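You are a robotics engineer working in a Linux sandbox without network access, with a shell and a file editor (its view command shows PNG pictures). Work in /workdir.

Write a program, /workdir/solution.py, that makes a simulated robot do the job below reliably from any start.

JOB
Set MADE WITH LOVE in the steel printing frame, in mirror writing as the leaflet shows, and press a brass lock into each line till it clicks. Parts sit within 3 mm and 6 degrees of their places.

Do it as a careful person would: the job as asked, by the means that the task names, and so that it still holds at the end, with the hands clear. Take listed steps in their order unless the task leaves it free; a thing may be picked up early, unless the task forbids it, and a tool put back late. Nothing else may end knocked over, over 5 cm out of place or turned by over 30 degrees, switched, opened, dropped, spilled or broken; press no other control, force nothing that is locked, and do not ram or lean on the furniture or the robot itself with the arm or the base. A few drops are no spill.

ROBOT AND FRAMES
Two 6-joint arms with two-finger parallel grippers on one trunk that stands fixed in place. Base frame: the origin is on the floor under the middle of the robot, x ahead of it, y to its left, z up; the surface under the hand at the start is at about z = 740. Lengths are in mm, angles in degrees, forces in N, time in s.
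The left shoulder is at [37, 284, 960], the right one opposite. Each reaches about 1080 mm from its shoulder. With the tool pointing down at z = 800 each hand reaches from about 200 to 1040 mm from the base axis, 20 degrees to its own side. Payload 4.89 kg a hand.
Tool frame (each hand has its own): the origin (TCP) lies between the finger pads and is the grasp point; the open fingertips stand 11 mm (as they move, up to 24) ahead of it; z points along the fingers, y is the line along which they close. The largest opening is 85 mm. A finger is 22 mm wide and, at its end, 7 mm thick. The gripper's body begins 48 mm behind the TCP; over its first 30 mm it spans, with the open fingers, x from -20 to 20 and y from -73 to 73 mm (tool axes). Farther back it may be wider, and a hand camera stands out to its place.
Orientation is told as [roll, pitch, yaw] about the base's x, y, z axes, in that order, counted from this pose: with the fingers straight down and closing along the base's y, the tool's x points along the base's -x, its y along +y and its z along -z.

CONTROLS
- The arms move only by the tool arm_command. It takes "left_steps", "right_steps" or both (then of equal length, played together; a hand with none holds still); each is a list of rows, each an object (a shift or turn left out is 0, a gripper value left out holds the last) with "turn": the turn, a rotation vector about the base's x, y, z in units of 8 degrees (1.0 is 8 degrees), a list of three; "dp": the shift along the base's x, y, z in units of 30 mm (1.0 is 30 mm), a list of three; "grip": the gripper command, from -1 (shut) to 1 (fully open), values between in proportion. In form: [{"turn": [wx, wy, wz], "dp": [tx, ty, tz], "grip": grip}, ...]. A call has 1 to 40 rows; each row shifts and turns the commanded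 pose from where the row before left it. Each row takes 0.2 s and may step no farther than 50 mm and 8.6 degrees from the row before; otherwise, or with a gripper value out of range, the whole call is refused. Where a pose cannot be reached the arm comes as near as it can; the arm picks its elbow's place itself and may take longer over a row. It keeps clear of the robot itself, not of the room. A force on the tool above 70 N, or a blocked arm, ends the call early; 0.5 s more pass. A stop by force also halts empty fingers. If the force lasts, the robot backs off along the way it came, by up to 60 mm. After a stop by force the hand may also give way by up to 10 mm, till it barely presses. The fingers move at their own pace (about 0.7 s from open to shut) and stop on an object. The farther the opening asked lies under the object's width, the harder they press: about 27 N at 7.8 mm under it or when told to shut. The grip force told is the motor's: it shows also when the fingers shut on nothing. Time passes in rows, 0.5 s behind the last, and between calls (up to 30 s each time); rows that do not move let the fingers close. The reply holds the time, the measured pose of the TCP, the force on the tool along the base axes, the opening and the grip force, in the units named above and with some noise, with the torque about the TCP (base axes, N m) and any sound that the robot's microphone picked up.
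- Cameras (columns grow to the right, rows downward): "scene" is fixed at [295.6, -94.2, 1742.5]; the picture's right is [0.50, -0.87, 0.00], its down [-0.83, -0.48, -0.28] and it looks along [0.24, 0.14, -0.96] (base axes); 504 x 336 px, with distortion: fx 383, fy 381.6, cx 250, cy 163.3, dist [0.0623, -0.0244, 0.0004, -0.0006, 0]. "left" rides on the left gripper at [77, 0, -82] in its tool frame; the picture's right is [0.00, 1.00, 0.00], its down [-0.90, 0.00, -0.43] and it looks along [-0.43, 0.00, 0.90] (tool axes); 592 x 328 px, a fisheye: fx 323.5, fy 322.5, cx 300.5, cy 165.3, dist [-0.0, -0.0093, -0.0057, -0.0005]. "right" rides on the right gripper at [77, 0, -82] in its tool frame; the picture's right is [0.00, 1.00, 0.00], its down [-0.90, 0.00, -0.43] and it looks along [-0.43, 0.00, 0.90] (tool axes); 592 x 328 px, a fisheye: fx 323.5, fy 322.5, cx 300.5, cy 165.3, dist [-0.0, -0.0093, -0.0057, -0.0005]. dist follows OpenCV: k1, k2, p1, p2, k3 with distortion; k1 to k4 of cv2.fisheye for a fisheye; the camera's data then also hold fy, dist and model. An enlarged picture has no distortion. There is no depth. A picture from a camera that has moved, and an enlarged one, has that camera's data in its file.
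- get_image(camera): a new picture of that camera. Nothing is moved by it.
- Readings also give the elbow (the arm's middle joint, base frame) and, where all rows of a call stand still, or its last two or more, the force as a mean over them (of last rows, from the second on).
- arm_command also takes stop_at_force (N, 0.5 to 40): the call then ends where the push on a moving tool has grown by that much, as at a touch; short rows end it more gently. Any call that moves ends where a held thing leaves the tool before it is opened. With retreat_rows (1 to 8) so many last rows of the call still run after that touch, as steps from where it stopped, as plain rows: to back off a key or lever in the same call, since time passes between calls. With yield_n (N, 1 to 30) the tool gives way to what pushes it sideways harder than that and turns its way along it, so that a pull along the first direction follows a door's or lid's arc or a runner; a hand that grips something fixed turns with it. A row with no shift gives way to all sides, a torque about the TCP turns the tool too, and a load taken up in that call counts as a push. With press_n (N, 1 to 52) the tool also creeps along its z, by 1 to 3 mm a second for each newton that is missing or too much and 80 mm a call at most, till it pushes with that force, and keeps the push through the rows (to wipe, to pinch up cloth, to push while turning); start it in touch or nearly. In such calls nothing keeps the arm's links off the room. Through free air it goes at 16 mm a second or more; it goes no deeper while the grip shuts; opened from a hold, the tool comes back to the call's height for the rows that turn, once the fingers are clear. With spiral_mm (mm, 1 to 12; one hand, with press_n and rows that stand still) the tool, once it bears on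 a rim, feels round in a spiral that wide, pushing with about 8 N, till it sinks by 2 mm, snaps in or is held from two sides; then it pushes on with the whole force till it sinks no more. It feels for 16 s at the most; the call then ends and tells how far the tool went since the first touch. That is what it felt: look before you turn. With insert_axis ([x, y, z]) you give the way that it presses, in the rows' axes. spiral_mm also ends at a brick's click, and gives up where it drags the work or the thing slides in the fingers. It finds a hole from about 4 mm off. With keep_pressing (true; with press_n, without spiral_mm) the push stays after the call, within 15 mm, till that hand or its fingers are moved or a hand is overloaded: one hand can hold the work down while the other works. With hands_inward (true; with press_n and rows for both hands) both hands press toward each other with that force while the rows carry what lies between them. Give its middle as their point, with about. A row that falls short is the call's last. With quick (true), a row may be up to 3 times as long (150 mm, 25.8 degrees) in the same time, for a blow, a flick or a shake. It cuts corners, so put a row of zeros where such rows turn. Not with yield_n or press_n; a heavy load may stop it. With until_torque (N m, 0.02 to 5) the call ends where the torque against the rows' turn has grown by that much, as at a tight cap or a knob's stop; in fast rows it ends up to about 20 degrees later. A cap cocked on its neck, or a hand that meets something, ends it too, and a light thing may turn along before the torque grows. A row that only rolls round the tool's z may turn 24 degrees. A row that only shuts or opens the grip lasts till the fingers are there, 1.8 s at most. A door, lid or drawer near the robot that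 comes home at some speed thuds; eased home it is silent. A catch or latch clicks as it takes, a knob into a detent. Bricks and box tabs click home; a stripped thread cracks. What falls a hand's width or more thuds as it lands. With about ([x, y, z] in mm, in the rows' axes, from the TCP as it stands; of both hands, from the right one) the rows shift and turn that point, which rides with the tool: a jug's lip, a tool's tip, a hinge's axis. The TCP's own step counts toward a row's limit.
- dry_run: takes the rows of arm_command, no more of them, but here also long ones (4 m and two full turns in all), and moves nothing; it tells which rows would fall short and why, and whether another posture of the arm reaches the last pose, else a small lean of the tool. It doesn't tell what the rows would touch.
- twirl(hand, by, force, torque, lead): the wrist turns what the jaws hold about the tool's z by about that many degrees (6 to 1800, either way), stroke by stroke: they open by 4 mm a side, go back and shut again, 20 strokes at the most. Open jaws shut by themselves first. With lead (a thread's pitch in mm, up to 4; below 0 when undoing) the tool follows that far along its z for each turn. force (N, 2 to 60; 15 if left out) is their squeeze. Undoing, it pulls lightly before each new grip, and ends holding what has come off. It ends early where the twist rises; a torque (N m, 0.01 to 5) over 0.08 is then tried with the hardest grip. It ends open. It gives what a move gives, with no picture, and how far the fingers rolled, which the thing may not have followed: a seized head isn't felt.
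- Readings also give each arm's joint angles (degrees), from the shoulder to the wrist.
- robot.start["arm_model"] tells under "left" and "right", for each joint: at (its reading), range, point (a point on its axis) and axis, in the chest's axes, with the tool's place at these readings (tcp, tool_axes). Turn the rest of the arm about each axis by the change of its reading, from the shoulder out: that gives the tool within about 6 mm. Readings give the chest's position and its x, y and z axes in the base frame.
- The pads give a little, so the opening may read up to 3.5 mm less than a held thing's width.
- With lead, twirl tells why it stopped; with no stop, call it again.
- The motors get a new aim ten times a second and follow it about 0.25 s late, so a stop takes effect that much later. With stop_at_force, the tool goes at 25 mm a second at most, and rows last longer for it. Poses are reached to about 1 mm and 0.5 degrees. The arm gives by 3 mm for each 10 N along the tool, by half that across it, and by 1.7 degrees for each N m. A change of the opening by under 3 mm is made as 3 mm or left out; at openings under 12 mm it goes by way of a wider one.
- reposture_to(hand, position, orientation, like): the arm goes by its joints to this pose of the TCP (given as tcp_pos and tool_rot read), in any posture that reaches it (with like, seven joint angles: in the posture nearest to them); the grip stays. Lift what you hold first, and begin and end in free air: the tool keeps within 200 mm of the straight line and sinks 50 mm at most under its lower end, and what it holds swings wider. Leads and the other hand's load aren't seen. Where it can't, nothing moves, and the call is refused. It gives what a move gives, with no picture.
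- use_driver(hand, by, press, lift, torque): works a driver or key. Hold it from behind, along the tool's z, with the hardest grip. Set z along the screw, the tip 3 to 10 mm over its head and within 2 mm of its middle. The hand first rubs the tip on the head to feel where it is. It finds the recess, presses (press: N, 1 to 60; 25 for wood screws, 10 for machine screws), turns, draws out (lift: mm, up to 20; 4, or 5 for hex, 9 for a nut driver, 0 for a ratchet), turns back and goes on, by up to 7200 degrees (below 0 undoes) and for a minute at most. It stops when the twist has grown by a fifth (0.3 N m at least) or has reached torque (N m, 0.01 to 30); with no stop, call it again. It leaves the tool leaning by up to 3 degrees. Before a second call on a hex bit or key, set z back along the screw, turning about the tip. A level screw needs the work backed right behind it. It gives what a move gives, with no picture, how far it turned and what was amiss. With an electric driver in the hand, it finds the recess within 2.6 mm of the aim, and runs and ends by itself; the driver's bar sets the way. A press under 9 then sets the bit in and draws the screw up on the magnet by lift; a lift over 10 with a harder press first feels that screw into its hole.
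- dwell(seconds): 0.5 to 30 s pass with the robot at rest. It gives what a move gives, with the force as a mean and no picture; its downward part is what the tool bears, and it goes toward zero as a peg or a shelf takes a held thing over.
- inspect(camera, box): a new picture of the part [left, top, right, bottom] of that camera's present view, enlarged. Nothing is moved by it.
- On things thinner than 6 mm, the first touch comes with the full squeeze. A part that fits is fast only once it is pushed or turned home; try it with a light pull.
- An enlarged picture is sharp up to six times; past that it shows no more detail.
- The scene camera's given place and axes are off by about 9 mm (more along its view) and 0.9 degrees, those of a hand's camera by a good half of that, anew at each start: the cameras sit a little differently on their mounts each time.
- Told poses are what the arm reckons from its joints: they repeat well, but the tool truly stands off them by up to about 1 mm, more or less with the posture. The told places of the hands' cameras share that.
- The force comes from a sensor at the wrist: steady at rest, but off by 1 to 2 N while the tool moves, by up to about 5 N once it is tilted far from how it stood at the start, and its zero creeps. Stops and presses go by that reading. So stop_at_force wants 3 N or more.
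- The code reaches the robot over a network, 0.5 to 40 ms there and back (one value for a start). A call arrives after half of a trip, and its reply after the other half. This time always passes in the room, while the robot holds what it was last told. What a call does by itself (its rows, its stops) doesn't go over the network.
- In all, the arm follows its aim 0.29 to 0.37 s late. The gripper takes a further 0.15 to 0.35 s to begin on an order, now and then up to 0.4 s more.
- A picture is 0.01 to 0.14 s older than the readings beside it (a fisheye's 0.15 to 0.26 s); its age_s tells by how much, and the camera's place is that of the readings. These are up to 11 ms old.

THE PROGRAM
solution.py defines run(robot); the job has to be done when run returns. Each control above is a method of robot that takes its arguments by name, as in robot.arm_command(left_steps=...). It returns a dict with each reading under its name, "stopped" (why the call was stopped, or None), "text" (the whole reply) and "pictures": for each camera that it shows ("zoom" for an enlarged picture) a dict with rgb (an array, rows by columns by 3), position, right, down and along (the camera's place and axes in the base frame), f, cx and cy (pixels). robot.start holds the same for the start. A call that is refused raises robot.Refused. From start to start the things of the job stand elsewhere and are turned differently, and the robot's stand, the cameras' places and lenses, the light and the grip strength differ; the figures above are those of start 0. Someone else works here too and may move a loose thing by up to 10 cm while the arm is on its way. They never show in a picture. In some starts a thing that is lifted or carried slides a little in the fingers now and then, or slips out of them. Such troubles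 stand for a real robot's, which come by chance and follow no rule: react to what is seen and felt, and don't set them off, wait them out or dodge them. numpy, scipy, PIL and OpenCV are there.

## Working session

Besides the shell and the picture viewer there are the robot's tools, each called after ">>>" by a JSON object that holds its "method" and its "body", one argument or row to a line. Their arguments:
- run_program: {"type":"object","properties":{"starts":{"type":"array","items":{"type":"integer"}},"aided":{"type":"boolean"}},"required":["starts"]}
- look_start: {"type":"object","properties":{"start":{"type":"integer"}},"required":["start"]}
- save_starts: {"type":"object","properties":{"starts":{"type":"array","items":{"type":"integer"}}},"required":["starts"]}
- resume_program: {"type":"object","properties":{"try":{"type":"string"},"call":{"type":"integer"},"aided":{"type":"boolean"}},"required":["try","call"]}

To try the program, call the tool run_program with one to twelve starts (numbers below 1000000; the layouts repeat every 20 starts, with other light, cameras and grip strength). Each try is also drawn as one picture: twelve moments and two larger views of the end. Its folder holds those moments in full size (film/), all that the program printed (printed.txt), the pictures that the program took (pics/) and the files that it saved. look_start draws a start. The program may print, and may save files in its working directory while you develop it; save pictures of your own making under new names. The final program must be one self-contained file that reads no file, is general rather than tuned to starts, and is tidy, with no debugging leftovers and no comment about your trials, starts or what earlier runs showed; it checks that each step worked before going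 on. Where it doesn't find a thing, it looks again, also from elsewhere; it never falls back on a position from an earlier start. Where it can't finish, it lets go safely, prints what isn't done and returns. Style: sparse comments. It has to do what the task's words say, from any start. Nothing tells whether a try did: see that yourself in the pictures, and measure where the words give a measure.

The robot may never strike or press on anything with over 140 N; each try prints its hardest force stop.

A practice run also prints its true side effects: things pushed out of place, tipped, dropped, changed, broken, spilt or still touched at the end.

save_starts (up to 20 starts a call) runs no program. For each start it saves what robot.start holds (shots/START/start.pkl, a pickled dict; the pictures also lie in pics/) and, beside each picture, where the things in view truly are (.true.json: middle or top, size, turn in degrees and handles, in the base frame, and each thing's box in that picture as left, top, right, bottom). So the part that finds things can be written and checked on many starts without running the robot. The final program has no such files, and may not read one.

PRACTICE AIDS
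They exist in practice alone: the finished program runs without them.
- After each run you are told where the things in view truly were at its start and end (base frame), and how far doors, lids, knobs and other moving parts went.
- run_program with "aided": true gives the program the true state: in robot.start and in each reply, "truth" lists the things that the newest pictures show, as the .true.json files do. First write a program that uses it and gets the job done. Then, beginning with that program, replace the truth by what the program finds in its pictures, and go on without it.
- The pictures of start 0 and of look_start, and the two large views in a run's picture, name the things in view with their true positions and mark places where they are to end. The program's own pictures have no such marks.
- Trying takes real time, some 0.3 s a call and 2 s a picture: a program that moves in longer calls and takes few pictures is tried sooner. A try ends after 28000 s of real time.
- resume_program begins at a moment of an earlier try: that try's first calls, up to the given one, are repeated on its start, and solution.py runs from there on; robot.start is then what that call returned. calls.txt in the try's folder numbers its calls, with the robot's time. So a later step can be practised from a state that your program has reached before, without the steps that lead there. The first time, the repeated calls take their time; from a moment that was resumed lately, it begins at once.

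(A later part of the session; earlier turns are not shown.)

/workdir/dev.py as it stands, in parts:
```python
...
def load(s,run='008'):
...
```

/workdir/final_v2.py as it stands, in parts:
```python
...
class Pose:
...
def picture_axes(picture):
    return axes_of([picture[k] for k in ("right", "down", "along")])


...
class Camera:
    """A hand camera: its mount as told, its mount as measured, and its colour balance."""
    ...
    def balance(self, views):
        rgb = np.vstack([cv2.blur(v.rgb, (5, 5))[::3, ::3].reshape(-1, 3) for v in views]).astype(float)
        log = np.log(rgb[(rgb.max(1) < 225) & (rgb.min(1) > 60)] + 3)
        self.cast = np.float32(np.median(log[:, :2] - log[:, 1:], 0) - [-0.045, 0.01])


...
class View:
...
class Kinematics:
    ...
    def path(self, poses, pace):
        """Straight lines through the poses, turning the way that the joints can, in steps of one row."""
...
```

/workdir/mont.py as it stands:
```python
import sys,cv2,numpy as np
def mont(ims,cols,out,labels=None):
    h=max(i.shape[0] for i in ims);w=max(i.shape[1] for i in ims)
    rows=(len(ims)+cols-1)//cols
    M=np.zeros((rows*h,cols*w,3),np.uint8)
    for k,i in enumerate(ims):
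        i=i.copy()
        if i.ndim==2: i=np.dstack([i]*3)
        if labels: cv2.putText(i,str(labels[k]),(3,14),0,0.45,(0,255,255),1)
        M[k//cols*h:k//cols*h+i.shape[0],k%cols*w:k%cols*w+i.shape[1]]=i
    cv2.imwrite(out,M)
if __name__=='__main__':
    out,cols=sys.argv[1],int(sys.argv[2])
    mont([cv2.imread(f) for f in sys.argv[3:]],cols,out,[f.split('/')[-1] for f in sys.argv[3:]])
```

View /workdir/view/a.png

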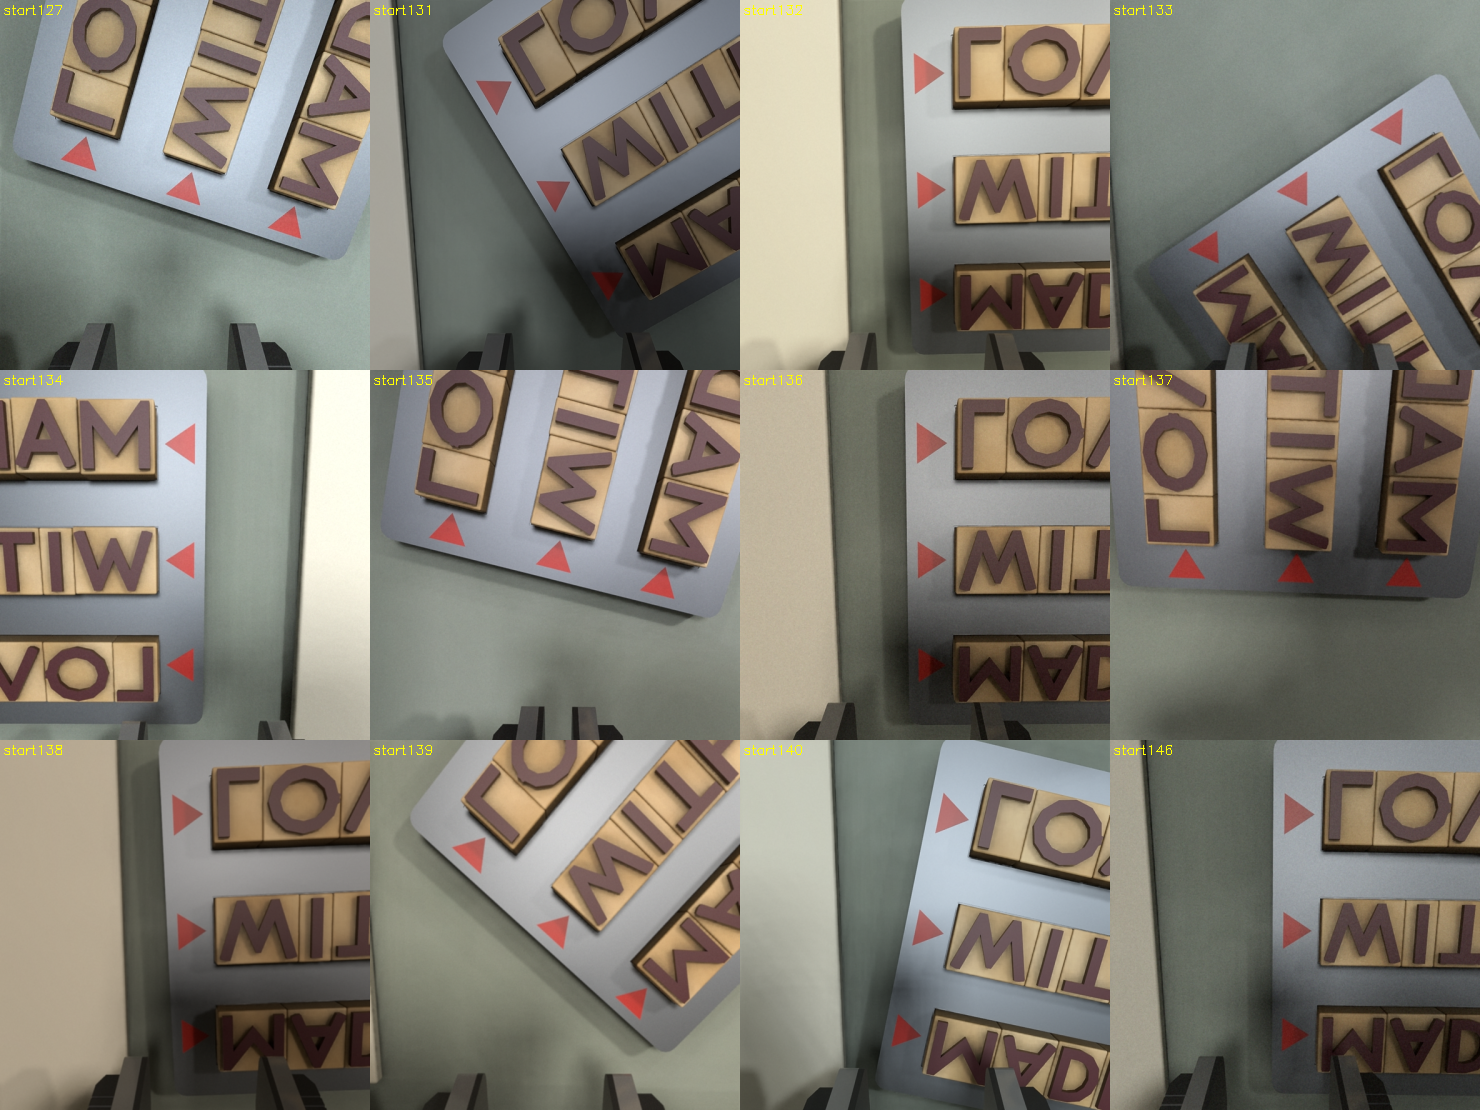

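View /workdir/runs/017_start138/film.png

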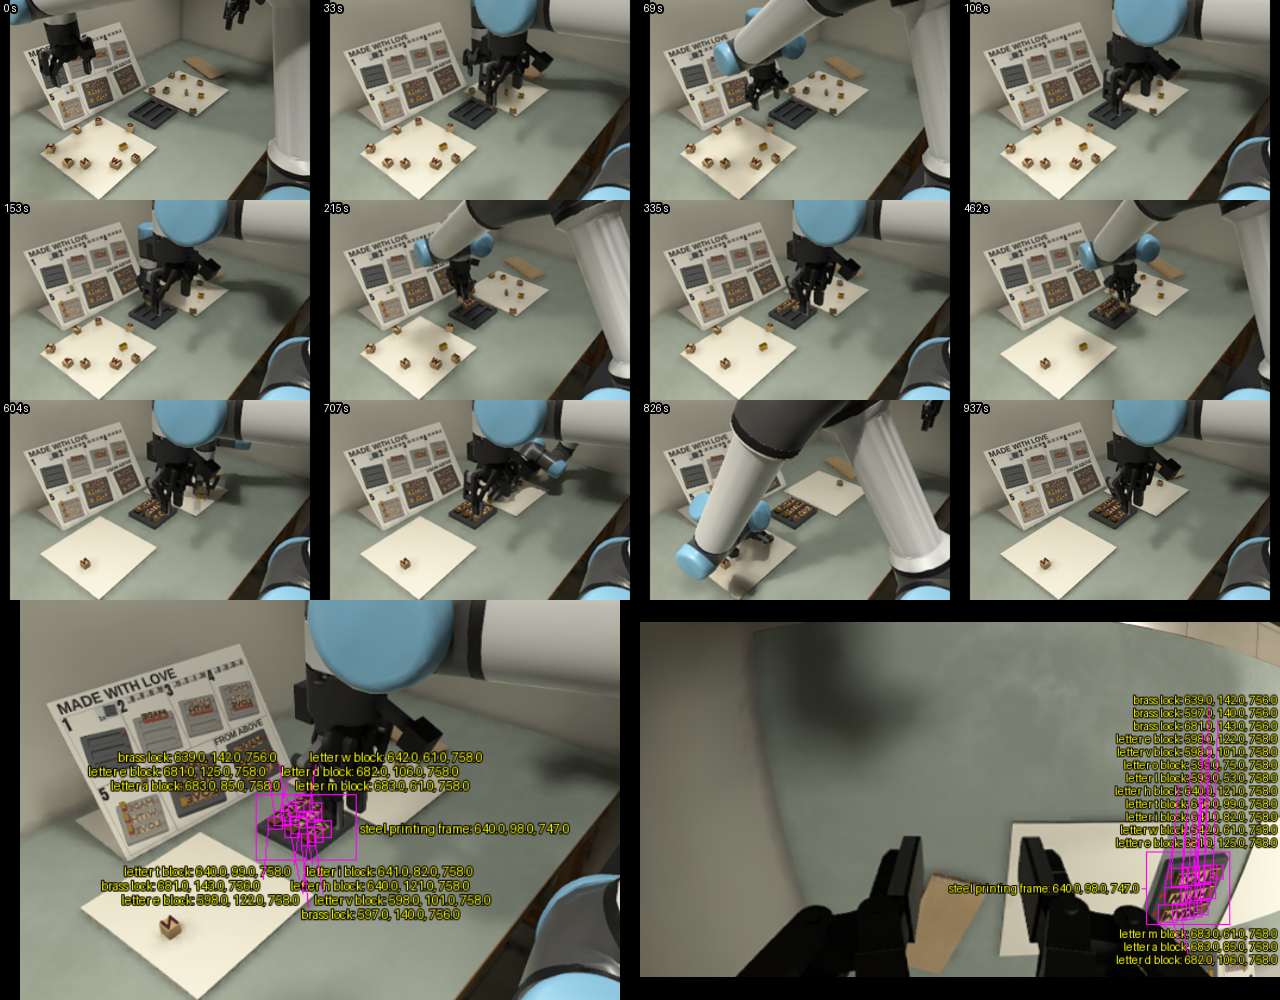

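>>> {"method": "run_program", "body": {
  "starts": [7341,52302,903,41864,6125,77708,3049,210010,88887,500012],
  "aided": false
}}

```text
start 7341: the program ran to its end; ended at 735 s after 483 calls; force stops 0; side effects: none; picture: runs/018_start7341/film.png
truly, at the start (base frame, mm): steel printing frame middle [610.0, -69.0, 747.0], turned 111.0 degrees; letter m block middle [599.0, -343.0, 760.0], turned -34.0 degrees; letter a block middle [597.0, 170.0, 760.0], turned 70.0 degrees; letter d block middle [549.0, 247.0, 760.0], turned -151.0 degrees; letter e block middle [685.0, 57.0, 760.0], turned 118.0 degrees; letter w block middle [682.0, 172.0, 760.0], turned 154.0 degrees; letter i block middle [503.0, -222.0, 760.0], turned -107.0 degrees; letter t block middle [686.0, 283.0, 760.0], turned -91.0 degrees; letter h block middle [769.0, 167.0, 760.0], turned 105.0 degrees; letter l block middle [556.0, -211.0, 760.0], turned 154.0 degrees; letter o block middle [608.0, 290.0, 760.0], turned 6.0 degrees; letter v block middle [545.0, -435.0, 760.0], turned 79.0 degrees; letter e block middle [609.0, -213.0, 760.0], turned -46.0 degrees; brass lock middle [730.0, 240.0, 757.0], turned -114.0 degrees; brass lock middle [802.0, -249.0, 752.0], turned 95.0 degrees; brass lock middle [635.0, -276.0, 757.0], turned 172.0 degrees
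truly, at the end (base frame, mm): steel printing frame middle [609.0, -67.0, 747.0], turned 111.0 degrees; letter m block middle [557.0, -46.0, 758.0], turned 111.0 degrees; letter a block middle [565.0, -68.0, 758.0], turned 111.0 degrees; letter d block middle [573.0, -88.0, 758.0], turned 111.0 degrees; letter e block middle [658.0, -76.0, 758.0], turned 110.0 degrees; letter w block middle [596.0, -33.0, 758.0], turned 111.0 degrees; letter i block middle [604.0, -52.0, 758.0], turned 111.0 degrees; letter t block middle [610.0, -68.0, 758.0], turned 111.0 degrees; letter h block middle [617.0, -88.0, 758.0], turned 111.0 degrees; letter l block middle [633.0, -12.0, 758.0], turned 110.0 degrees; letter o block middle [641.0, -32.0, 758.0], turned -70.0 degrees; letter v block middle [650.0, -56.0, 758.0], turned 110.0 degrees; letter e block middle [579.0, -106.0, 758.0], turned 111.0 degrees; brass lock middle [585.0, -123.0, 756.0], turned 111.0 degrees; brass lock middle [664.0, -93.0, 756.0], turned 110.0 degrees; brass lock middle [625.0, -108.0, 756.0], turned 111.0 degrees
MADE WITH LOVE is set and locked.

start 52302: the program ran to its end; ended at 1463 s after 958 calls; force stops 0; side effects: none; picture: runs/018_start52302/film.png
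truly, at the start (base frame, mm): steel printing frame middle [690.0, 140.0, 747.0], turned 0.0 degrees; letter m block middle [514.0, -173.0, 760.0], turned -59.0 degrees; letter a block middle [602.0, 350.0, 760.0], turned -152.0 degrees; letter d block middle [764.0, 392.0, 760.0], turned -16.0 degrees; letter e block middle [520.0, 316.0, 760.0], turned 176.0 degrees; letter w block middle [731.0, 449.0, 760.0], turned 84.0 degrees; letter i block middle [544.0, -2.0, 760.0], turned 51.0 degrees; letter t block middle [624.0, 253.0, 760.0], turned 119.0 degrees; letter h block middle [703.0, 340.0, 760.0], turned 86.0 degrees; letter l block middle [624.0, -30.0, 760.0], turned 71.0 degrees; letter o block middle [688.0, 300.0, 760.0], turned 89.0 degrees; letter v block middle [501.0, -37.0, 760.0], turned 13.0 degrees; letter e block middle [544.0, -102.0, 760.0], turned -24.0 degrees; brass lock middle [508.0, 367.0, 757.0], turned -52.0 degrees; brass lock middle [638.0, 23.0, 753.0], turned 156.0 degrees; brass lock middle [699.0, -182.0, 757.0], turned 27.0 degrees
truly, at the end (base frame, mm): steel printing frame middle [690.0, 140.0, 747.0], turned 0.0 degrees; letter m block middle [729.0, 182.0, 758.0], turned 0.0 degrees; letter a block middle [705.0, 182.0, 758.0], turned 0.0 degrees; letter d block middle [684.0, 182.0, 758.0], turned 0.0 degrees; letter e block middle [665.0, 98.0, 758.0], turned 0.0 degrees; letter w block middle [727.0, 139.0, 758.0], turned -1.0 degrees; letter i block middle [706.0, 140.0, 758.0], turned -1.0 degrees; letter t block middle [690.0, 140.0, 758.0], turned -1.0 degrees; letter h block middle [668.0, 140.0, 758.0], turned -1.0 degrees; letter l block middle [733.0, 98.0, 758.0], turned 0.0 degrees; letter o block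 middle [711.0, 98.0, 758.0], turned 0.0 degrees; letter v block middle [686.0, 98.0, 758.0], turned 0.0 degrees; letter e block middle [665.0, 182.0, 758.0], turned 0.0 degrees; brass lock middle [647.0, 140.0, 756.0], turned -1.0 degrees; brass lock middle [646.0, 98.0, 756.0], turned 0.0 degrees; brass lock middle [647.0, 182.0, 756.0], turned 0.0 degrees
Looking again: the A has slipped out of the fingers.
Looking again: the A has slipped out of the fingers.
Looking again: the E has slipped out of the fingers.
Looking again: no E was found.
Looking again: no E was found.
Looking again: no E was found.
Looking again: no E was found.
Looking again: the E has slipped out of the fingers.
Looking again: the E has slipped out of the fingers.
MADE WITH LOVE is set and locked.

start 903: the program crashed; ended at 65 s after 48 calls; force stops 0; side effects: none; picture: runs/018_start903/film.png
truly, at the start (base frame, mm): steel printing frame middle [561.0, 81.0, 747.0], turned -109.0 degrees; letter m block middle [680.0, -190.0, 760.0], turned -42.0 degrees; letter a block middle [520.0, 434.0, 760.0], turned -139.0 degrees; letter d block middle [768.0, 287.0, 760.0], turned 168.0 degrees; letter e block middle [667.0, 289.0, 760.0], turned 11.0 degrees; letter w block middle [785.0, 399.0, 758.0], turned -48.0 degrees; letter i block middle [736.0, -206.0, 760.0], turned -177.0 degrees; letter t block middle [722.0, 274.0, 760.0], turned 80.0 degrees; letter h block middle [611.0, 223.0, 760.0], turned -163.0 degrees; letter l block middle [598.0, -19.0, 748.0], turned -151.0 degrees; letter o block middle [725.0, 173.0, 755.0], turned -32.0 degrees; letter v block middle [566.0, -212.0, 760.0], turned -59.0 degrees; letter e block middle [534.0,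 -17.0, 752.0], turned 3.0 degrees; brass lock middle [584.0, 303.0, 757.0], turned -159.0 degrees; brass lock middle [639.0, -289.0, 757.0], turned 20.0 degrees; brass lock middle [655.0, -233.0, 757.0], turned -165.0 degrees
truly, at the end (base frame, mm): steel printing frame middle [561.0, 81.0, 747.0], turned -109.0 degrees; letter m block middle [680.0, -190.0, 760.0], turned -42.0 degrees; letter a block middle [520.0, 434.0, 760.0], turned -139.0 degrees; letter d block middle [768.0, 287.0, 760.0], turned 168.0 degrees; letter e block middle [667.0, 289.0, 760.0], turned 11.0 degrees; letter w block middle [785.0, 399.0, 758.0], turned -48.0 degrees; letter i block middle [736.0, -206.0, 760.0], turned -177.0 degrees; letter t block middle [722.0, 274.0, 760.0], turned 80.0 degrees; letter h block middle [611.0, 223.0, 760.0], turned -163.0 degrees; letter l block middle [598.0, -19.0, 748.0], turned -151.0 degrees; letter o block middle [725.0, 173.0, 755.0], turned -32.0 degrees; letter v block middle [566.0, -212.0, 760.0], turned -59.0 degrees; letter e block middle [534.0, -17.0, 752.0], turned 3.0 degrees; brass lock middle [584.0, 303.0, 757.0], turned -159.0 degrees; brass lock middle [639.0, -289.0, 757.0], turned 20.0 degrees; brass lock middle [655.0, -233.0, 757.0], turned -165.0 degrees
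Not done: the M of MADE, the A of MADE, the D of MADE, the E of MADE, the lock of MADE, the W of WITH, the I of WITH, the T of WITH, the H of WITH, the lock of WITH, the L of LOVE, the O of LOVE, the V of LOVE, the E of LOVE, the lock of LOVE.
Traceback (most recent call last):
  File "solution.py", line 1600, in run
    job.work()
    ~~~~~~~~^^
  File "solution.py", line 1573, in work
    self.survey()
    ~~~~~~~~~~~^^
  File "solution.py", line 1073, in survey
    self.calibrate(hand)
    ~~~~~~~~~~~~~~^^^^^^
  File "solution.py", line 1040, in calibrate
    found = sight_frame(view)
  File "solution.py", line 234, in sight_frame
    marks = [(c, view.on_level(c, level)) for c in find_arrows(view)]
                                                   ~~~~~~~~~~~^^^^^^
  File "solution.py", line 209, in find_arrows
    corners = corners[:, 0].astype(float)
              ~~~~~~~^^^^^^
TypeError: 'NoneType' object is not subscriptable

start 41864: the program ran to its end; ended at 808 s after 508 calls; force stops 0; side effects: none; picture: runs/018_start41864/film.png
truly, at the start (base frame, mm): steel printing frame middle [597.0, 63.0, 747.0], turned -90.0 degrees; letter m block middle [639.0, -128.0, 760.0], turned 17.0 degrees; letter a block middle [653.0, 206.0, 760.0], turned -168.0 degrees; letter d block middle [556.0, 245.0, 760.0], turned -67.0 degrees; letter e block middle [614.0, 329.0, 760.0], turned -82.0 degrees; letter w block middle [506.0, 373.0, 760.0], turned 105.0 degrees; letter i block middle [533.0, -167.0, 760.0], turned 178.0 degrees; letter t block middle [485.0, 172.0, 752.0], turned 162.0 degrees; letter h block middle [686.0, 288.0, 760.0], turned -45.0 degrees; letter l block middle [669.0, -21.0, 748.0], turned -8.0 degrees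; letter o block middle [694.0, 381.0, 760.0], turned -124.0 degrees; letter v block middle [479.0, -249.0, 760.0], turned -172.0 degrees; letter e block middle [454.0, -21.0, 752.0], turned -145.0 degrees; brass lock middle [431.0, 304.0, 752.0], turned 69.0 degrees; brass lock middle [634.0, -173.0, 757.0], turned 87.0 degrees; brass lock middle [610.0, -219.0, 757.0], turned 165.0 degrees
truly, at the end (base frame, mm): steel printing frame middle [597.0, 62.0, 747.0], turned -90.0 degrees; letter m block middle [639.0, 24.0, 758.0], turned -90.0 degrees; letter a block middle [639.0, 48.0, 758.0], turned -90.0 degrees; letter d block middle [639.0, 69.0, 758.0], turned -90.0 degrees; letter e block middle [555.0, 88.0, 758.0], turned -90.0 degrees; letter w block middle [597.0, 26.0, 758.0], turned -90.0 degrees; letter i block middle [597.0, 47.0, 758.0], turned 90.0 degrees; letter t block middle [597.0, 63.0, 758.0], turned -90.0 degrees; letter h block middle [597.0, 85.0, 758.0], turned -90.0 degrees; letter l block middle [555.0, 19.0, 758.0], turned -90.0 degrees; letter o block middle [555.0, 41.0, 758.0], turned 90.0 degrees; letter v block middle [555.0, 66.0, 758.0], turned -90.0 degrees; letter e block middle [639.0, 88.0, 758.0], turned -90.0 degrees; brass lock middle [555.0, 106.0, 756.0], turned -89.0 degrees; brass lock middle [639.0, 106.0, 756.0], turned -90.0 degrees; brass lock middle [597.0, 106.0, 756.0], turned 90.0 degrees
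MADE WITH LOVE is set and locked.

start 6125: the program ran to its end; ended at 733 s after 469 calls; force stops 0; side effects: none; picture: runs/018_start6125/film.png
truly, at the start (base frame, mm): steel printing frame middle [613.0, 22.0, 747.0], turned -56.0 degrees; letter m block middle [525.0, -196.0, 760.0], turned 20.0 degrees; letter a block middle [676.0, 331.0, 760.0], turned -67.0 degrees; letter d block middle [521.0, 225.0, 760.0], turned -104.0 degrees; letter e block middle [717.0, 287.0, 760.0], turned 170.0 degrees; letter w block middle [566.0, 251.0, 760.0], turned 117.0 degrees; letter i block middle [686.0, -112.0, 760.0], turned 133.0 degrees; letter t block middle [609.0, 238.0, 760.0], turned -82.0 degrees; letter h block middle [438.0, 188.0, 757.0], turned 65.0 degrees; letter l block middle [623.0, -226.0, 760.0], turned -39.0 degrees; letter o block middle [575.0, 388.0, 760.0], turned -85.0 degrees; letter v block middle [426.0, -133.0, 752.0], turned 66.0 degrees; letter e block middle [619.0, -308.0, 760.0], turned 80.0 degrees; brass lock middle [513.0, 336.0, 757.0], turned -127.0 degrees; brass lock middle [685.0, -160.0, 757.0], turned -167.0 degrees; brass lock middle [487.0, -301.0, 757.0], turned 112.0 degrees
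truly, at the end (base frame, mm): steel printing frame middle [614.0, 21.0, 747.0], turned -56.0 degrees; letter m block middle [670.0, 13.0, 758.0], turned -56.0 degrees; letter a block middle [657.0, 33.0, 758.0], turned -56.0 degrees; letter d block middle [645.0, 50.0, 758.0], turned -56.0 degrees; letter e block middle [565.0, 19.0, 758.0], turned -56.0 degrees; letter w block middle [634.0, -9.0, 758.0], turned -56.0 degrees; letter i block middle [623.0, 8.0, 758.0], turned 124.0 degrees; letter t block middle [614.0, 22.0, 758.0], turned -56.0 degrees; letter h block middle [601.0, 40.0, 758.0], turned 124.0 degrees; letter l block middle [603.0, -38.0, 758.0], turned -56.0 degrees; letter o block middle [591.0, -20.0, 758.0], turned -56.0 degrees; letter v block middle [577.0, 1.0, 758.0], turned -56.0 degrees; letter e block middle [634.0, 66.0, 758.0], turned -56.0 degrees; brass lock middle [589.0, 57.0, 756.0], turned 124.0 degrees; brass lock middle [624.0, 81.0, 756.0], turned 125.0 degrees; brass lock middle [554.0, 34.0, 756.0], turned 124.0 degrees
MADE WITH LOVE is set and locked.

start 77708: the program ran to its end; ended at 708 s after 475 calls; force stops 0; side effects: none; picture: runs/018_start77708/film.png
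truly, at the start (base frame, mm): steel printing frame middle [607.0, 126.0, 747.0], turned -87.0 degrees; letter m block middle [482.0, 5.0, 760.0], turned -174.0 degrees; letter a block middle [508.0, 220.0, 752.0], turned -82.0 degrees; letter d block middle [483.0, 489.0, 760.0], turned -112.0 degrees; letter e block middle [564.0, 227.0, 756.0], turned 148.0 degrees; letter w block middle [483.0, 368.0, 760.0], turned -27.0 degrees; letter i block middle [592.0, -222.0, 760.0], turned 55.0 degrees; letter t block middle [669.0, 390.0, 760.0], turned -58.0 degrees; letter h block middle [736.0, 414.0, 758.0], turned 53.0 degrees; letter l block middle [679.0, 25.0, 755.0], turned 26.0 degrees; letter o block middle [598.0, 393.0, 760.0], turned 178.0 degrees; letter v block middle [678.0, -161.0, 760.0], turned 166.0 degrees; letter e block middle [581.0, -104.0, 760.0], turned -118.0 degrees; brass lock middle [533.0, 356.0, 757.0], turned -14.0 degrees; brass lock middle [522.0, -85.0, 757.0], turned 77.0 degrees; brass lock middle [689.0, -83.0, 757.0], turned -70.0 degrees
truly, at the end (base frame, mm): steel printing frame middle [607.0, 125.0, 747.0], turned -87.0 degrees; letter m block middle [651.0, 88.0, 758.0], turned -87.0 degrees; letter a block middle [650.0, 112.0, 758.0], turned -87.0 degrees; letter d block middle [649.0, 133.0, 758.0], turned -87.0 degrees; letter e block middle [564.0, 148.0, 758.0], turned -87.0 degrees; letter w block middle [609.0, 88.0, 758.0], turned -87.0 degrees; letter i block middle [608.0, 109.0, 758.0], turned -87.0 degrees; letter t block middle [607.0, 125.0, 758.0], turned -87.0 degrees; letter h block middle [606.0, 147.0, 758.0], turned -87.0 degrees; letter l block middle [567.0, 79.0, 758.0], turned -87.0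 degrees; letter o block middle [566.0, 101.0, 758.0], turned 93.0 degrees; letter v block middle [565.0, 126.0, 758.0], turned -87.0 degrees; letter e block middle [648.0, 152.0, 758.0], turned -87.0 degrees; brass lock middle [605.0, 168.0, 756.0], turned -87.0 degrees; brass lock middle [647.0, 170.0, 756.0], turned -87.0 degrees; brass lock middle [563.0, 166.0, 756.0], turned -87.0 degrees
MADE WITH LOVE is set and locked.

start 3049: the program ran to its end; ended at 820 s after 539 calls; force stops 0; side effects: none; picture: runs/018_start3049/film.png
truly, at the start (base frame, mm): steel printing frame middle [530.0, 115.0, 747.0], turned -107.0 degrees; letter m block middle [632.0, -186.0, 760.0], turned 159.0 degrees; letter a block middle [732.0, 339.0, 760.0], turned 94.0 degrees; letter d block middle [637.0, 238.0, 752.0], turned -170.0 degrees; letter e block middle [469.0, 363.0, 760.0], turned -35.0 degrees; letter w block middle [704.0, 390.0, 760.0], turned 47.0 degrees; letter i block middle [609.0, -11.0, 760.0], turned 122.0 degrees; letter t block middle [618.0, 318.0, 760.0], turned 160.0 degrees; letter h block middle [498.0, 283.0, 760.0], turned 70.0 degrees; letter l block middle [456.0, -55.0, 760.0], turned -131.0 degrees; letter o block middle [571.0, 257.0, 760.0], turned 63.0 degrees; letter v block middle [590.0, -124.0, 760.0], turned -175.0 degrees; letter e block middle [523.0, -72.0, 760.0], turned 38.0 degrees; brass lock middle [555.0, 358.0, 757.0], turned -144.0 degrees; brass lock middle [438.0, -211.0, 753.0], turned -61.0 degrees; brass lock middle [681.0, -123.0, 757.0], turned -60.0 degrees
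truly, at the end (base frame, mm): steel printing frame middle [530.0, 113.0, 747.0], turned -107.0 degrees; letter m block middle [559.0, 64.0, 758.0], turned -107.0 degrees; letter a block middle [565.0, 87.0, 758.0], turned -107.0 degrees; letter d block middle [572.0, 107.0, 758.0], turned -107.0 degrees; letter e block middle [497.0, 150.0, 758.0], turned -107.0 degrees; letter w block middle [519.0, 78.0, 758.0], turned -107.0 degrees; letter i block middle [525.0, 98.0, 758.0], turned -107.0 degrees; letter t block middle [530.0, 114.0, 758.0], turned -107.0 degrees; letter h block middle [537.0, 135.0, 758.0], turned 73.0 degrees; letter l block middle [477.0, 85.0, 758.0], turned -107.0 degrees; letter o block middle [483.0, 105.0, 758.0], turned 73.0 degrees; letter v block middle [491.0, 130.0, 758.0], turned -107.0 degrees; letter e block middle [578.0, 125.0, 758.0], turned -107.0 degrees; brass lock middle [543.0, 155.0, 756.0], turned -107.0 degrees; brass lock middle [503.0, 168.0, 756.0], turned 72.0 degrees; brass lock middle [583.0, 143.0, 756.0], turned 73.0 degrees
Looking again: the O has shifted too far in the fingers.
MADE WITH LOVE is set and locked.

start 210010: the program ran to its end; ended at 870 s after 548 calls; force stops 0; side effects: none; picture: runs/018_start210010/film.png
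truly, at the start (base frame, mm): steel printing frame middle [630.0, 125.0, 747.0], turned -90.0 degrees; letter m block middle [786.0, -100.0, 758.0], turned -31.0 degrees; letter a block middle [556.0, 381.0, 760.0], turned -41.0 degrees; letter d block middle [650.0, 383.0, 760.0], turned -65.0 degrees; letter e block middle [552.0, 216.0, 749.0], turned -98.0 degrees; letter w block middle [792.0, 365.0, 756.0], turned -10.0 degrees; letter i block middle [673.0, -26.0, 760.0], turned -60.0 degrees; letter t block middle [661.0, 255.0, 760.0], turned -91.0 degrees; letter h block middle [557.0, 440.0, 760.0], turned 6.0 degrees; letter l block middle [668.0, -121.0, 760.0], turned 161.0 degrees; letter o block middle [600.0, 223.0, 755.0], turned -152.0 degrees; letter v block middle [715.0, -195.0, 760.0], turned -122.0 degrees; letter e block middle [775.0, 7.0, 760.0], turned -171.0 degrees; brass lock middle [482.0, 391.0, 748.0], turned 111.0 degrees; brass lock middle [710.0, -131.0, 757.0], turned -90.0 degrees; brass lock middle [509.0, -153.0, 757.0], turned 32.0 degrees
truly, at the end (base frame, mm): steel printing frame middle [630.0, 124.0, 747.0], turned -90.0 degrees; letter m block middle [672.0, 85.0, 758.0], turned -90.0 degrees; letter a block middle [672.0, 109.0, 758.0], turned -90.0 degrees; letter d block middle [672.0, 130.0, 758.0], turned -90.0 degrees; letter e block middle [588.0, 149.0, 758.0], turned -90.0 degrees; letter w block middle [630.0, 87.0, 758.0], turned -90.0 degrees; letter i block middle [630.0, 108.0, 758.0], turned 90.0 degrees; letter t block middle [630.0, 124.0, 758.0], turned -90.0 degrees; letter h block middle [630.0, 146.0, 758.0], turned -90.0 degrees; letter l block middle [588.0, 81.0, 758.0], turned -90.0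 degrees; letter o block middle [588.0, 102.0, 758.0], turned -90.0 degrees; letter v block middle [588.0, 128.0, 758.0], turned -90.0 degrees; letter e block middle [672.0, 149.0, 758.0], turned -90.0 degrees; brass lock middle [588.0, 168.0, 756.0], turned 90.0 degrees; brass lock middle [672.0, 167.0, 756.0], turned -90.0 degrees; brass lock middle [630.0, 168.0, 756.0], turned -90.0 degrees
MADE WITH LOVE is set and locked.

start 88887: the program ran to its end; ended at 797 s after 522 calls; force stops 0; side effects: none; picture: runs/018_start88887/film.png
truly, at the start (base frame, mm): steel printing frame middle [510.0, 65.0, 747.0], turned -18.0 degrees; letter m block middle [690.0, -84.0, 760.0], turned -8.0 degrees; letter a block middle [546.0, 265.0, 760.0], turned -79.0 degrees; letter d block middle [590.0, 299.0, 760.0], turned -110.0 degrees; letter e block middle [648.0, 325.0, 760.0], turned 119.0 degrees; letter w block middle [722.0, 347.0, 760.0], turned -140.0 degrees; letter i block middle [458.0, -63.0, 760.0], turned -89.0 degrees; letter t block middle [556.0, 203.0, 760.0], turned 148.0 degrees; letter h block middle [752.0, 264.0, 755.0], turned 179.0 degrees; letter l block middle [688.0, -164.0, 760.0], turned 147.0 degrees; letter o block middle [719.0, 173.0, 755.0], turned 32.0 degrees; letter v block middle [471.0, -164.0, 760.0], turned 141.0 degrees; letter e block middle [625.0, -257.0, 760.0], turned 123.0 degrees; brass lock middle [698.0, 285.0, 757.0], turned 161.0 degrees; brass lock middle [608.0, -147.0, 757.0], turned 111.0 degrees; brass lock middle [452.0, -271.0, 757.0], turned 18.0 degrees
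truly, at the end (base frame, mm): steel printing frame middle [512.0, 65.0, 747.0], turned -18.0 degrees; letter m block middle [562.0, 93.0, 758.0], turned -18.0 degrees; letter a block middle [538.0, 101.0, 758.0], turned -18.0 degrees; letter d block middle [518.0, 107.0, 758.0], turned -18.0 degrees; letter e block middle [475.0, 33.0, 758.0], turned -18.0 degrees; letter w block middle [547.0, 54.0, 758.0], turned -18.0 degrees; letter i block middle [527.0, 60.0, 758.0], turned -18.0 degrees; letter t block middle [511.0, 65.0, 758.0], turned -18.0 degrees; letter h block middle [490.0, 72.0, 758.0], turned 162.0 degrees; letter l block middle [540.0, 12.0, 758.0], turned -18.0 degrees; letter o block middle [519.0, 19.0, 758.0], turned 162.0 degrees; letter v block middle [495.0, 26.0, 758.0], turned -18.0 degrees; letter e block middle [500.0, 113.0, 758.0], turned -18.0 degrees; brass lock middle [483.0, 118.0, 756.0], turned 162.0 degrees; brass lock middle [457.0, 38.0, 756.0], turned 162.0 degrees; brass lock middle [470.0, 78.0, 756.0], turned -18.0 degrees
Looking again: the E is not where it was seen.
MADE WITH LOVE is set and locked.

start 500012: the program ran to its end; ended at 839 s after 539 calls; force stops 0; side effects: none; picture: runs/018_start500012/film.png
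truly, at the start (base frame, mm): steel printing frame middle [652.0, 106.0, 747.0], turned -88.0 degrees; letter m block middle [754.0, -64.0, 760.0], turned 85.0 degrees; letter a block middle [569.0, 306.0, 760.0], turned -115.0 degrees; letter d block middle [721.0, 440.0, 760.0], turned 108.0 degrees; letter e block middle [722.0, 267.0, 760.0], turned 179.0 degrees; letter w block middle [514.0, 281.0, 760.0], turned 60.0 degrees; letter i block middle [581.0, -153.0, 760.0], turned -134.0 degrees; letter t block middle [706.0, 486.0, 760.0], turned 106.0 degrees; letter h block middle [705.0, 310.0, 760.0], turned -6.0 degrees; letter l block middle [473.0, -88.0, 748.0], turned -165.0 degrees; letter o block middle [620.0, 402.0, 760.0], turned -99.0 degrees; letter v block middle [591.0, 1.0, 760.0], turned 81.0 degrees; letter e block middle [619.0, -102.0, 760.0], turned -157.0 degrees; brass lock middle [578.0, 248.0, 757.0], turned 7.0 degrees; brass lock middle [541.0, -220.0, 757.0], turned 55.0 degrees; brass lock middle [509.0, -156.0, 757.0], turned 130.0 degrees
truly, at the end (base frame, mm): steel printing frame middle [652.0, 106.0, 747.0], turned -88.0 degrees; letter m block middle [695.0, 68.0, 758.0], turned -88.0 degrees; letter a block middle [694.0, 92.0, 758.0], turned -88.0 degrees; letter d block middle [694.0, 113.0, 758.0], turned -88.0 degrees; letter e block middle [693.0, 132.0, 758.0], turned -88.0 degrees; letter w block middle [653.0, 69.0, 758.0], turned -88.0 degrees; letter i block middle [652.0, 90.0, 758.0], turned 92.0 degrees; letter t block middle [652.0, 106.0, 758.0], turned -88.0 degrees; letter h block middle [651.0, 128.0, 758.0], turned -88.0 degrees; letter l block middle [612.0, 61.0, 758.0], turned -88.0 degrees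; letter o block middle [611.0, 83.0, 758.0], turned 92.0 degrees; letter v block middle [610.0, 108.0, 758.0], turned -88.0 degrees; letter e block middle [609.0, 129.0, 758.0], turned -88.0 degrees; brass lock middle [650.0, 149.0, 756.0], turned -88.0 degrees; brass lock middle [608.0, 148.0, 756.0], turned -88.0 degrees; brass lock middle [692.0, 151.0, 756.0], turned 92.0 degrees
Looking again: the D has slipped out of the fingers.
Looking again: the H is not where it was seen.
MADE WITH LOVE is set and locked.
```

```bash
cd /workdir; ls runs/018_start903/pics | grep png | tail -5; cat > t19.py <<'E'
import pickle, json, glob, os, numpy as np, cv2, importlib.util, sys
from PIL import Image
spec=importlib.util.spec_from_file_location('s',sys.argv[1]); S=importlib.util.module_from_spec(spec); spec.loader.exec_module(S)
st=pickle.load(open('shots/126/start.pkl','rb'))
d='runs/018_start903/pics/'
def pic(f):
    p=json.load(open(f[:-4]+'.json')); p['rgb']=np.array(Image.open(f).convert('RGB')); return p
def view(f,cam):
    p=pic(f); R=S.picture_axes(p)@cam.told.R.T
    return S.View(p,cam,S.Pose(np.array(p['position'])-R@cam.told.p,R),32)
num=lambda f:int(os.path.basename(f).split('_')[0])
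cam=S.Camera(st,'left'); cam.balance([view(f,cam) for f in sorted(glob.glob(d+'*_left.png'),key=num)[1:5]])
f=sorted(glob.glob(d+'*_zoom.png'),key=num)[-1]; v=view(f,cam); print(f,cv2.__version__)
a,b=np.moveaxis(v.colour,2,0); mask=((a>0.38)&(b<0.15)).astype(np.uint8)
for c in cv2.findContours(mask,cv2.RETR_EXTERNAL,cv2.CHAIN_APPROX_NONE)[0]:
    if cv2.contourArea(c)>=12:
        w,t=cv2.minEnclosingTriangle(c.astype(np.float32)); print(cv2.boundingRect(c),cv2.contourArea(c),w,t is None, len(cv2.convexHull(c)))
        if t is None: pickle.dump(c,open('badc.pkl','wb'))
cv2.imwrite('view/a.png',np.hstack([v.rgb[...,::-1],np.dstack([mask*255]*3)]))
E
python t19.py final_v2.py
```

```text
046_zoom.png
048_zoom.png
051_zoom.png
053_zoom.png
055_zoom.png
runs/018_start903/pics/055_zoom.png 4.12.0
(443, 301, 51, 38) 1002.0 1067.125 False 13
(273, 301, 54, 40) 1143.5 1191.078125 False 13
(104, 301, 55, 42) 1232.5 1284.484375 False 14
(0, 271, 76, 18) 566.0 1.7976931348623157e+308 True 12
```

View /workdir/view/a.png

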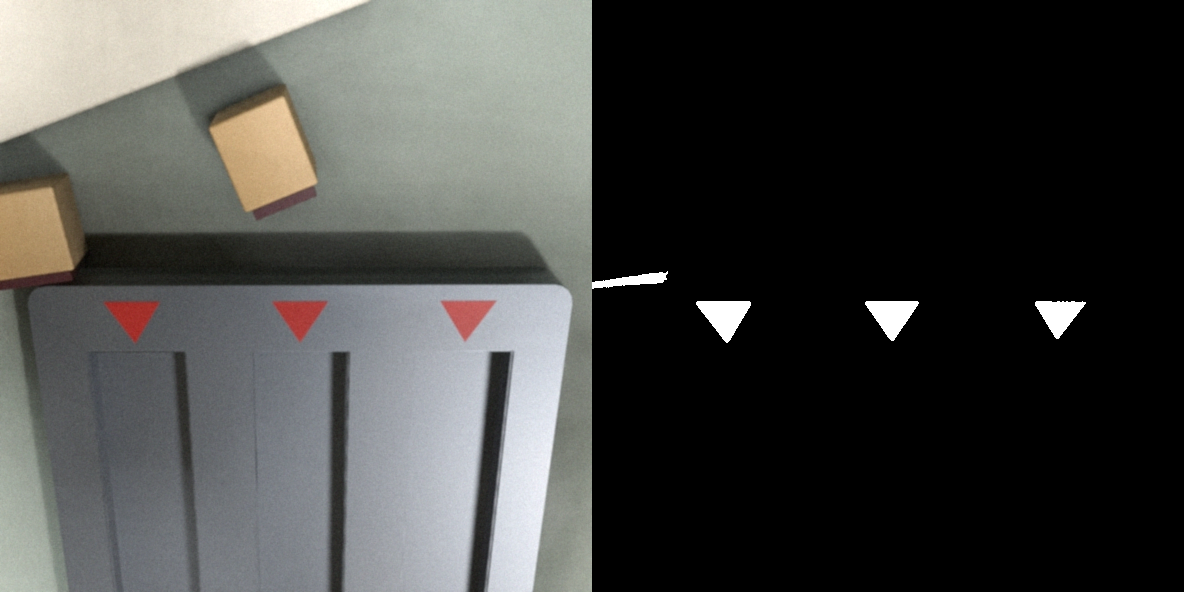

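View /workdir/runs/018_start52302/film.png

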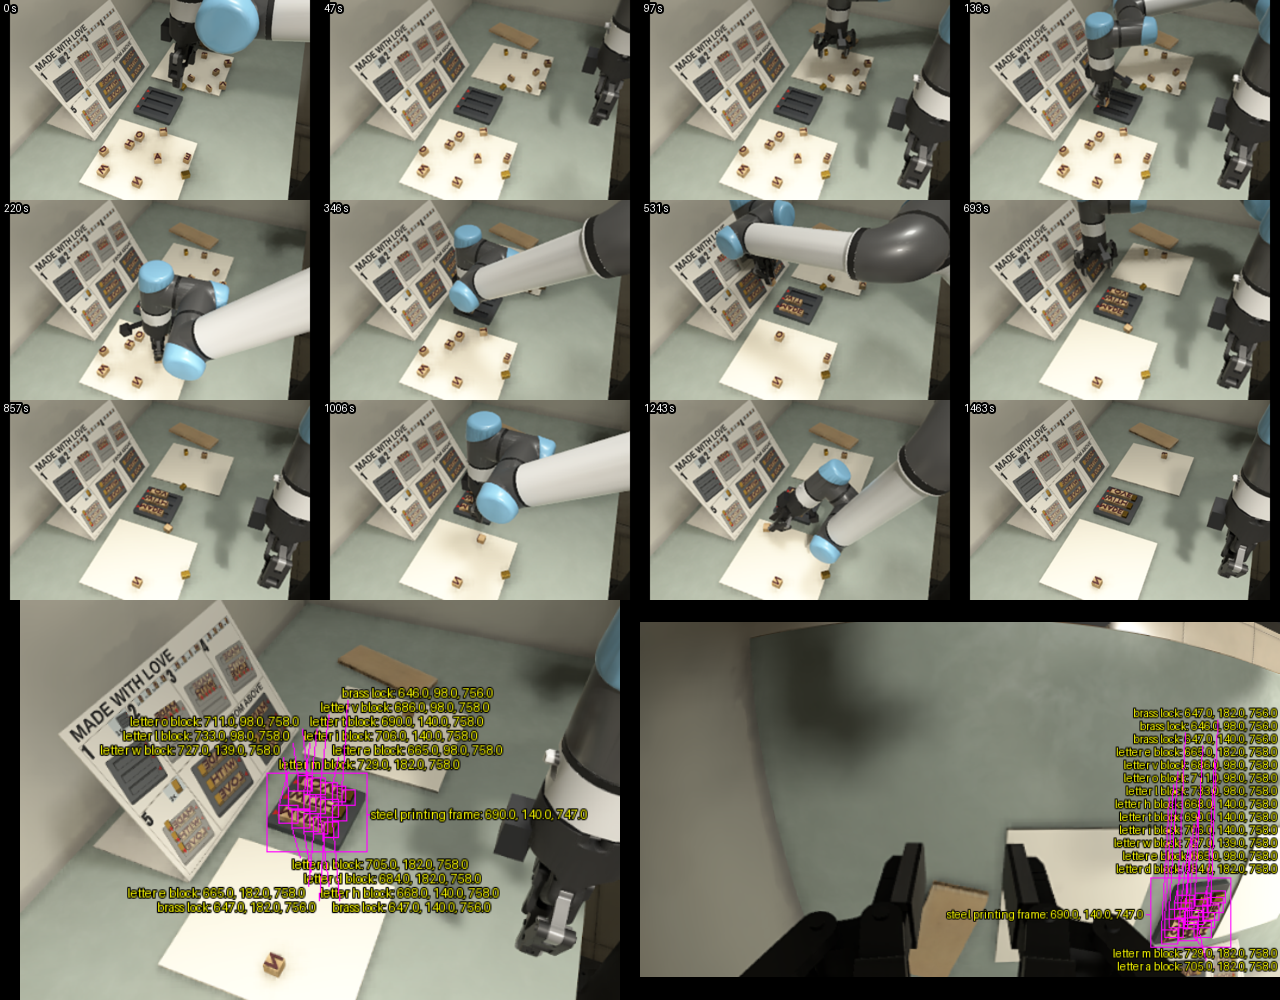

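```bash
cd /workdir; d=runs/018_start52302; awk '$4=="get_image"{printf "%s@%s ",$1,$2}' $d/calls.txt; echo; ls $d/pics | grep png | awk -F_ '$1>470 && $1<860' | sort -n | sed 's/.png//; s/_zoom//' | tr '\n' ' '
```

```text
5@6.8 7@8.7 9@10.5 11@12.6 15@17.7 17@19.6 19@21.4 21@23.5 123@173.4 125@175.3 127@177.1 129@179.2 133@185.5 135@187.4 137@189.2 139@191.3 164@238.0 166@239.8 168@241.7 170@243.8 174@249.3 176@251.2 178@253.0 180@255.1 427@673.1 429@674.9 431@676.8 433@678.9 437@685.0 439@686.9 441@688.7 443@690.8 466@729.7 468@731.5 470@733.4 472@735.5 476@741.0 478@742.9 480@744.7 482@746.8 501@778.1 503@780.0 505@781.8 507@783.9 511@789.4 513@791.3 515@793.1 517@795.2 552@847.6 554@849.5 556@851.3 558@853.4 562@859.0 564@860.8 566@862.7 568@864.7 591@903.8 593@905.7 595@907.5 597@909.6 601@915.1 603@917.0 605@918.8 607@920.9 692@1066.0 694@1067.9 696@1069.8 698@1071.8 702@1077.4 704@1079.2 706@1081.1 708@1083.2 753@1165.9 755@1167.7 757@1169.6 759@1171.7 763@1177.2 765@1179.1 767@1180.9 769@1183.0 
477_left 479_left 481_left 483_left 487_right 489_right 491_right 493_right 496 497 499 501 503 505 508 510 512 514 517_left 520_left 522_left 524_left 528_right 530_right 532_right 534_right 536 537 539 541 543 545 549 551 554_left 556_left 558_left 560_left 564_right 566_right 568_right 570_right 572 573 575 577 579 582 584 586 588 590 592 595 597 599 601 603 606_left 608_left 610_left 612_left 617_right 619_right 621_right 623_right 625 626 628 630 632 634 637 639 641 643 647_left 649_left 651_left 653_left 657_right 659_right 661_right 663_right 665 666 668 670 672 674 676 678 680 682 684 688 690 692 694 696 698 700 702 705 719 721 724 737 740 751_left 753_left 755_left 757_left 761_right 763_right 765_right 767_right 769 770 772 774 776 778 781 783 787 800 803 813_left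 815_left 817_left 819_left 823_right 826_right 828_right 830_right 832 833 835 837 839 841 844 846 849 
```

```bash
cd /workdir; python - <<'E'
import cv2
from mont import mont
d='runs/018_start52302/pics/'
ns=[497,499,501,503,505,508,510,512,514,545,549,551,666,668,670,672,674,676,678,680,682,684,688,690,692,694,696,698,700,702]
mont([cv2.resize(cv2.imread(d+f'{n}_zoom.png'),(250,250),interpolation=cv2.INTER_AREA) for n in ns],6,'view/a.png',ns)
E
```

```text
(no output)
```

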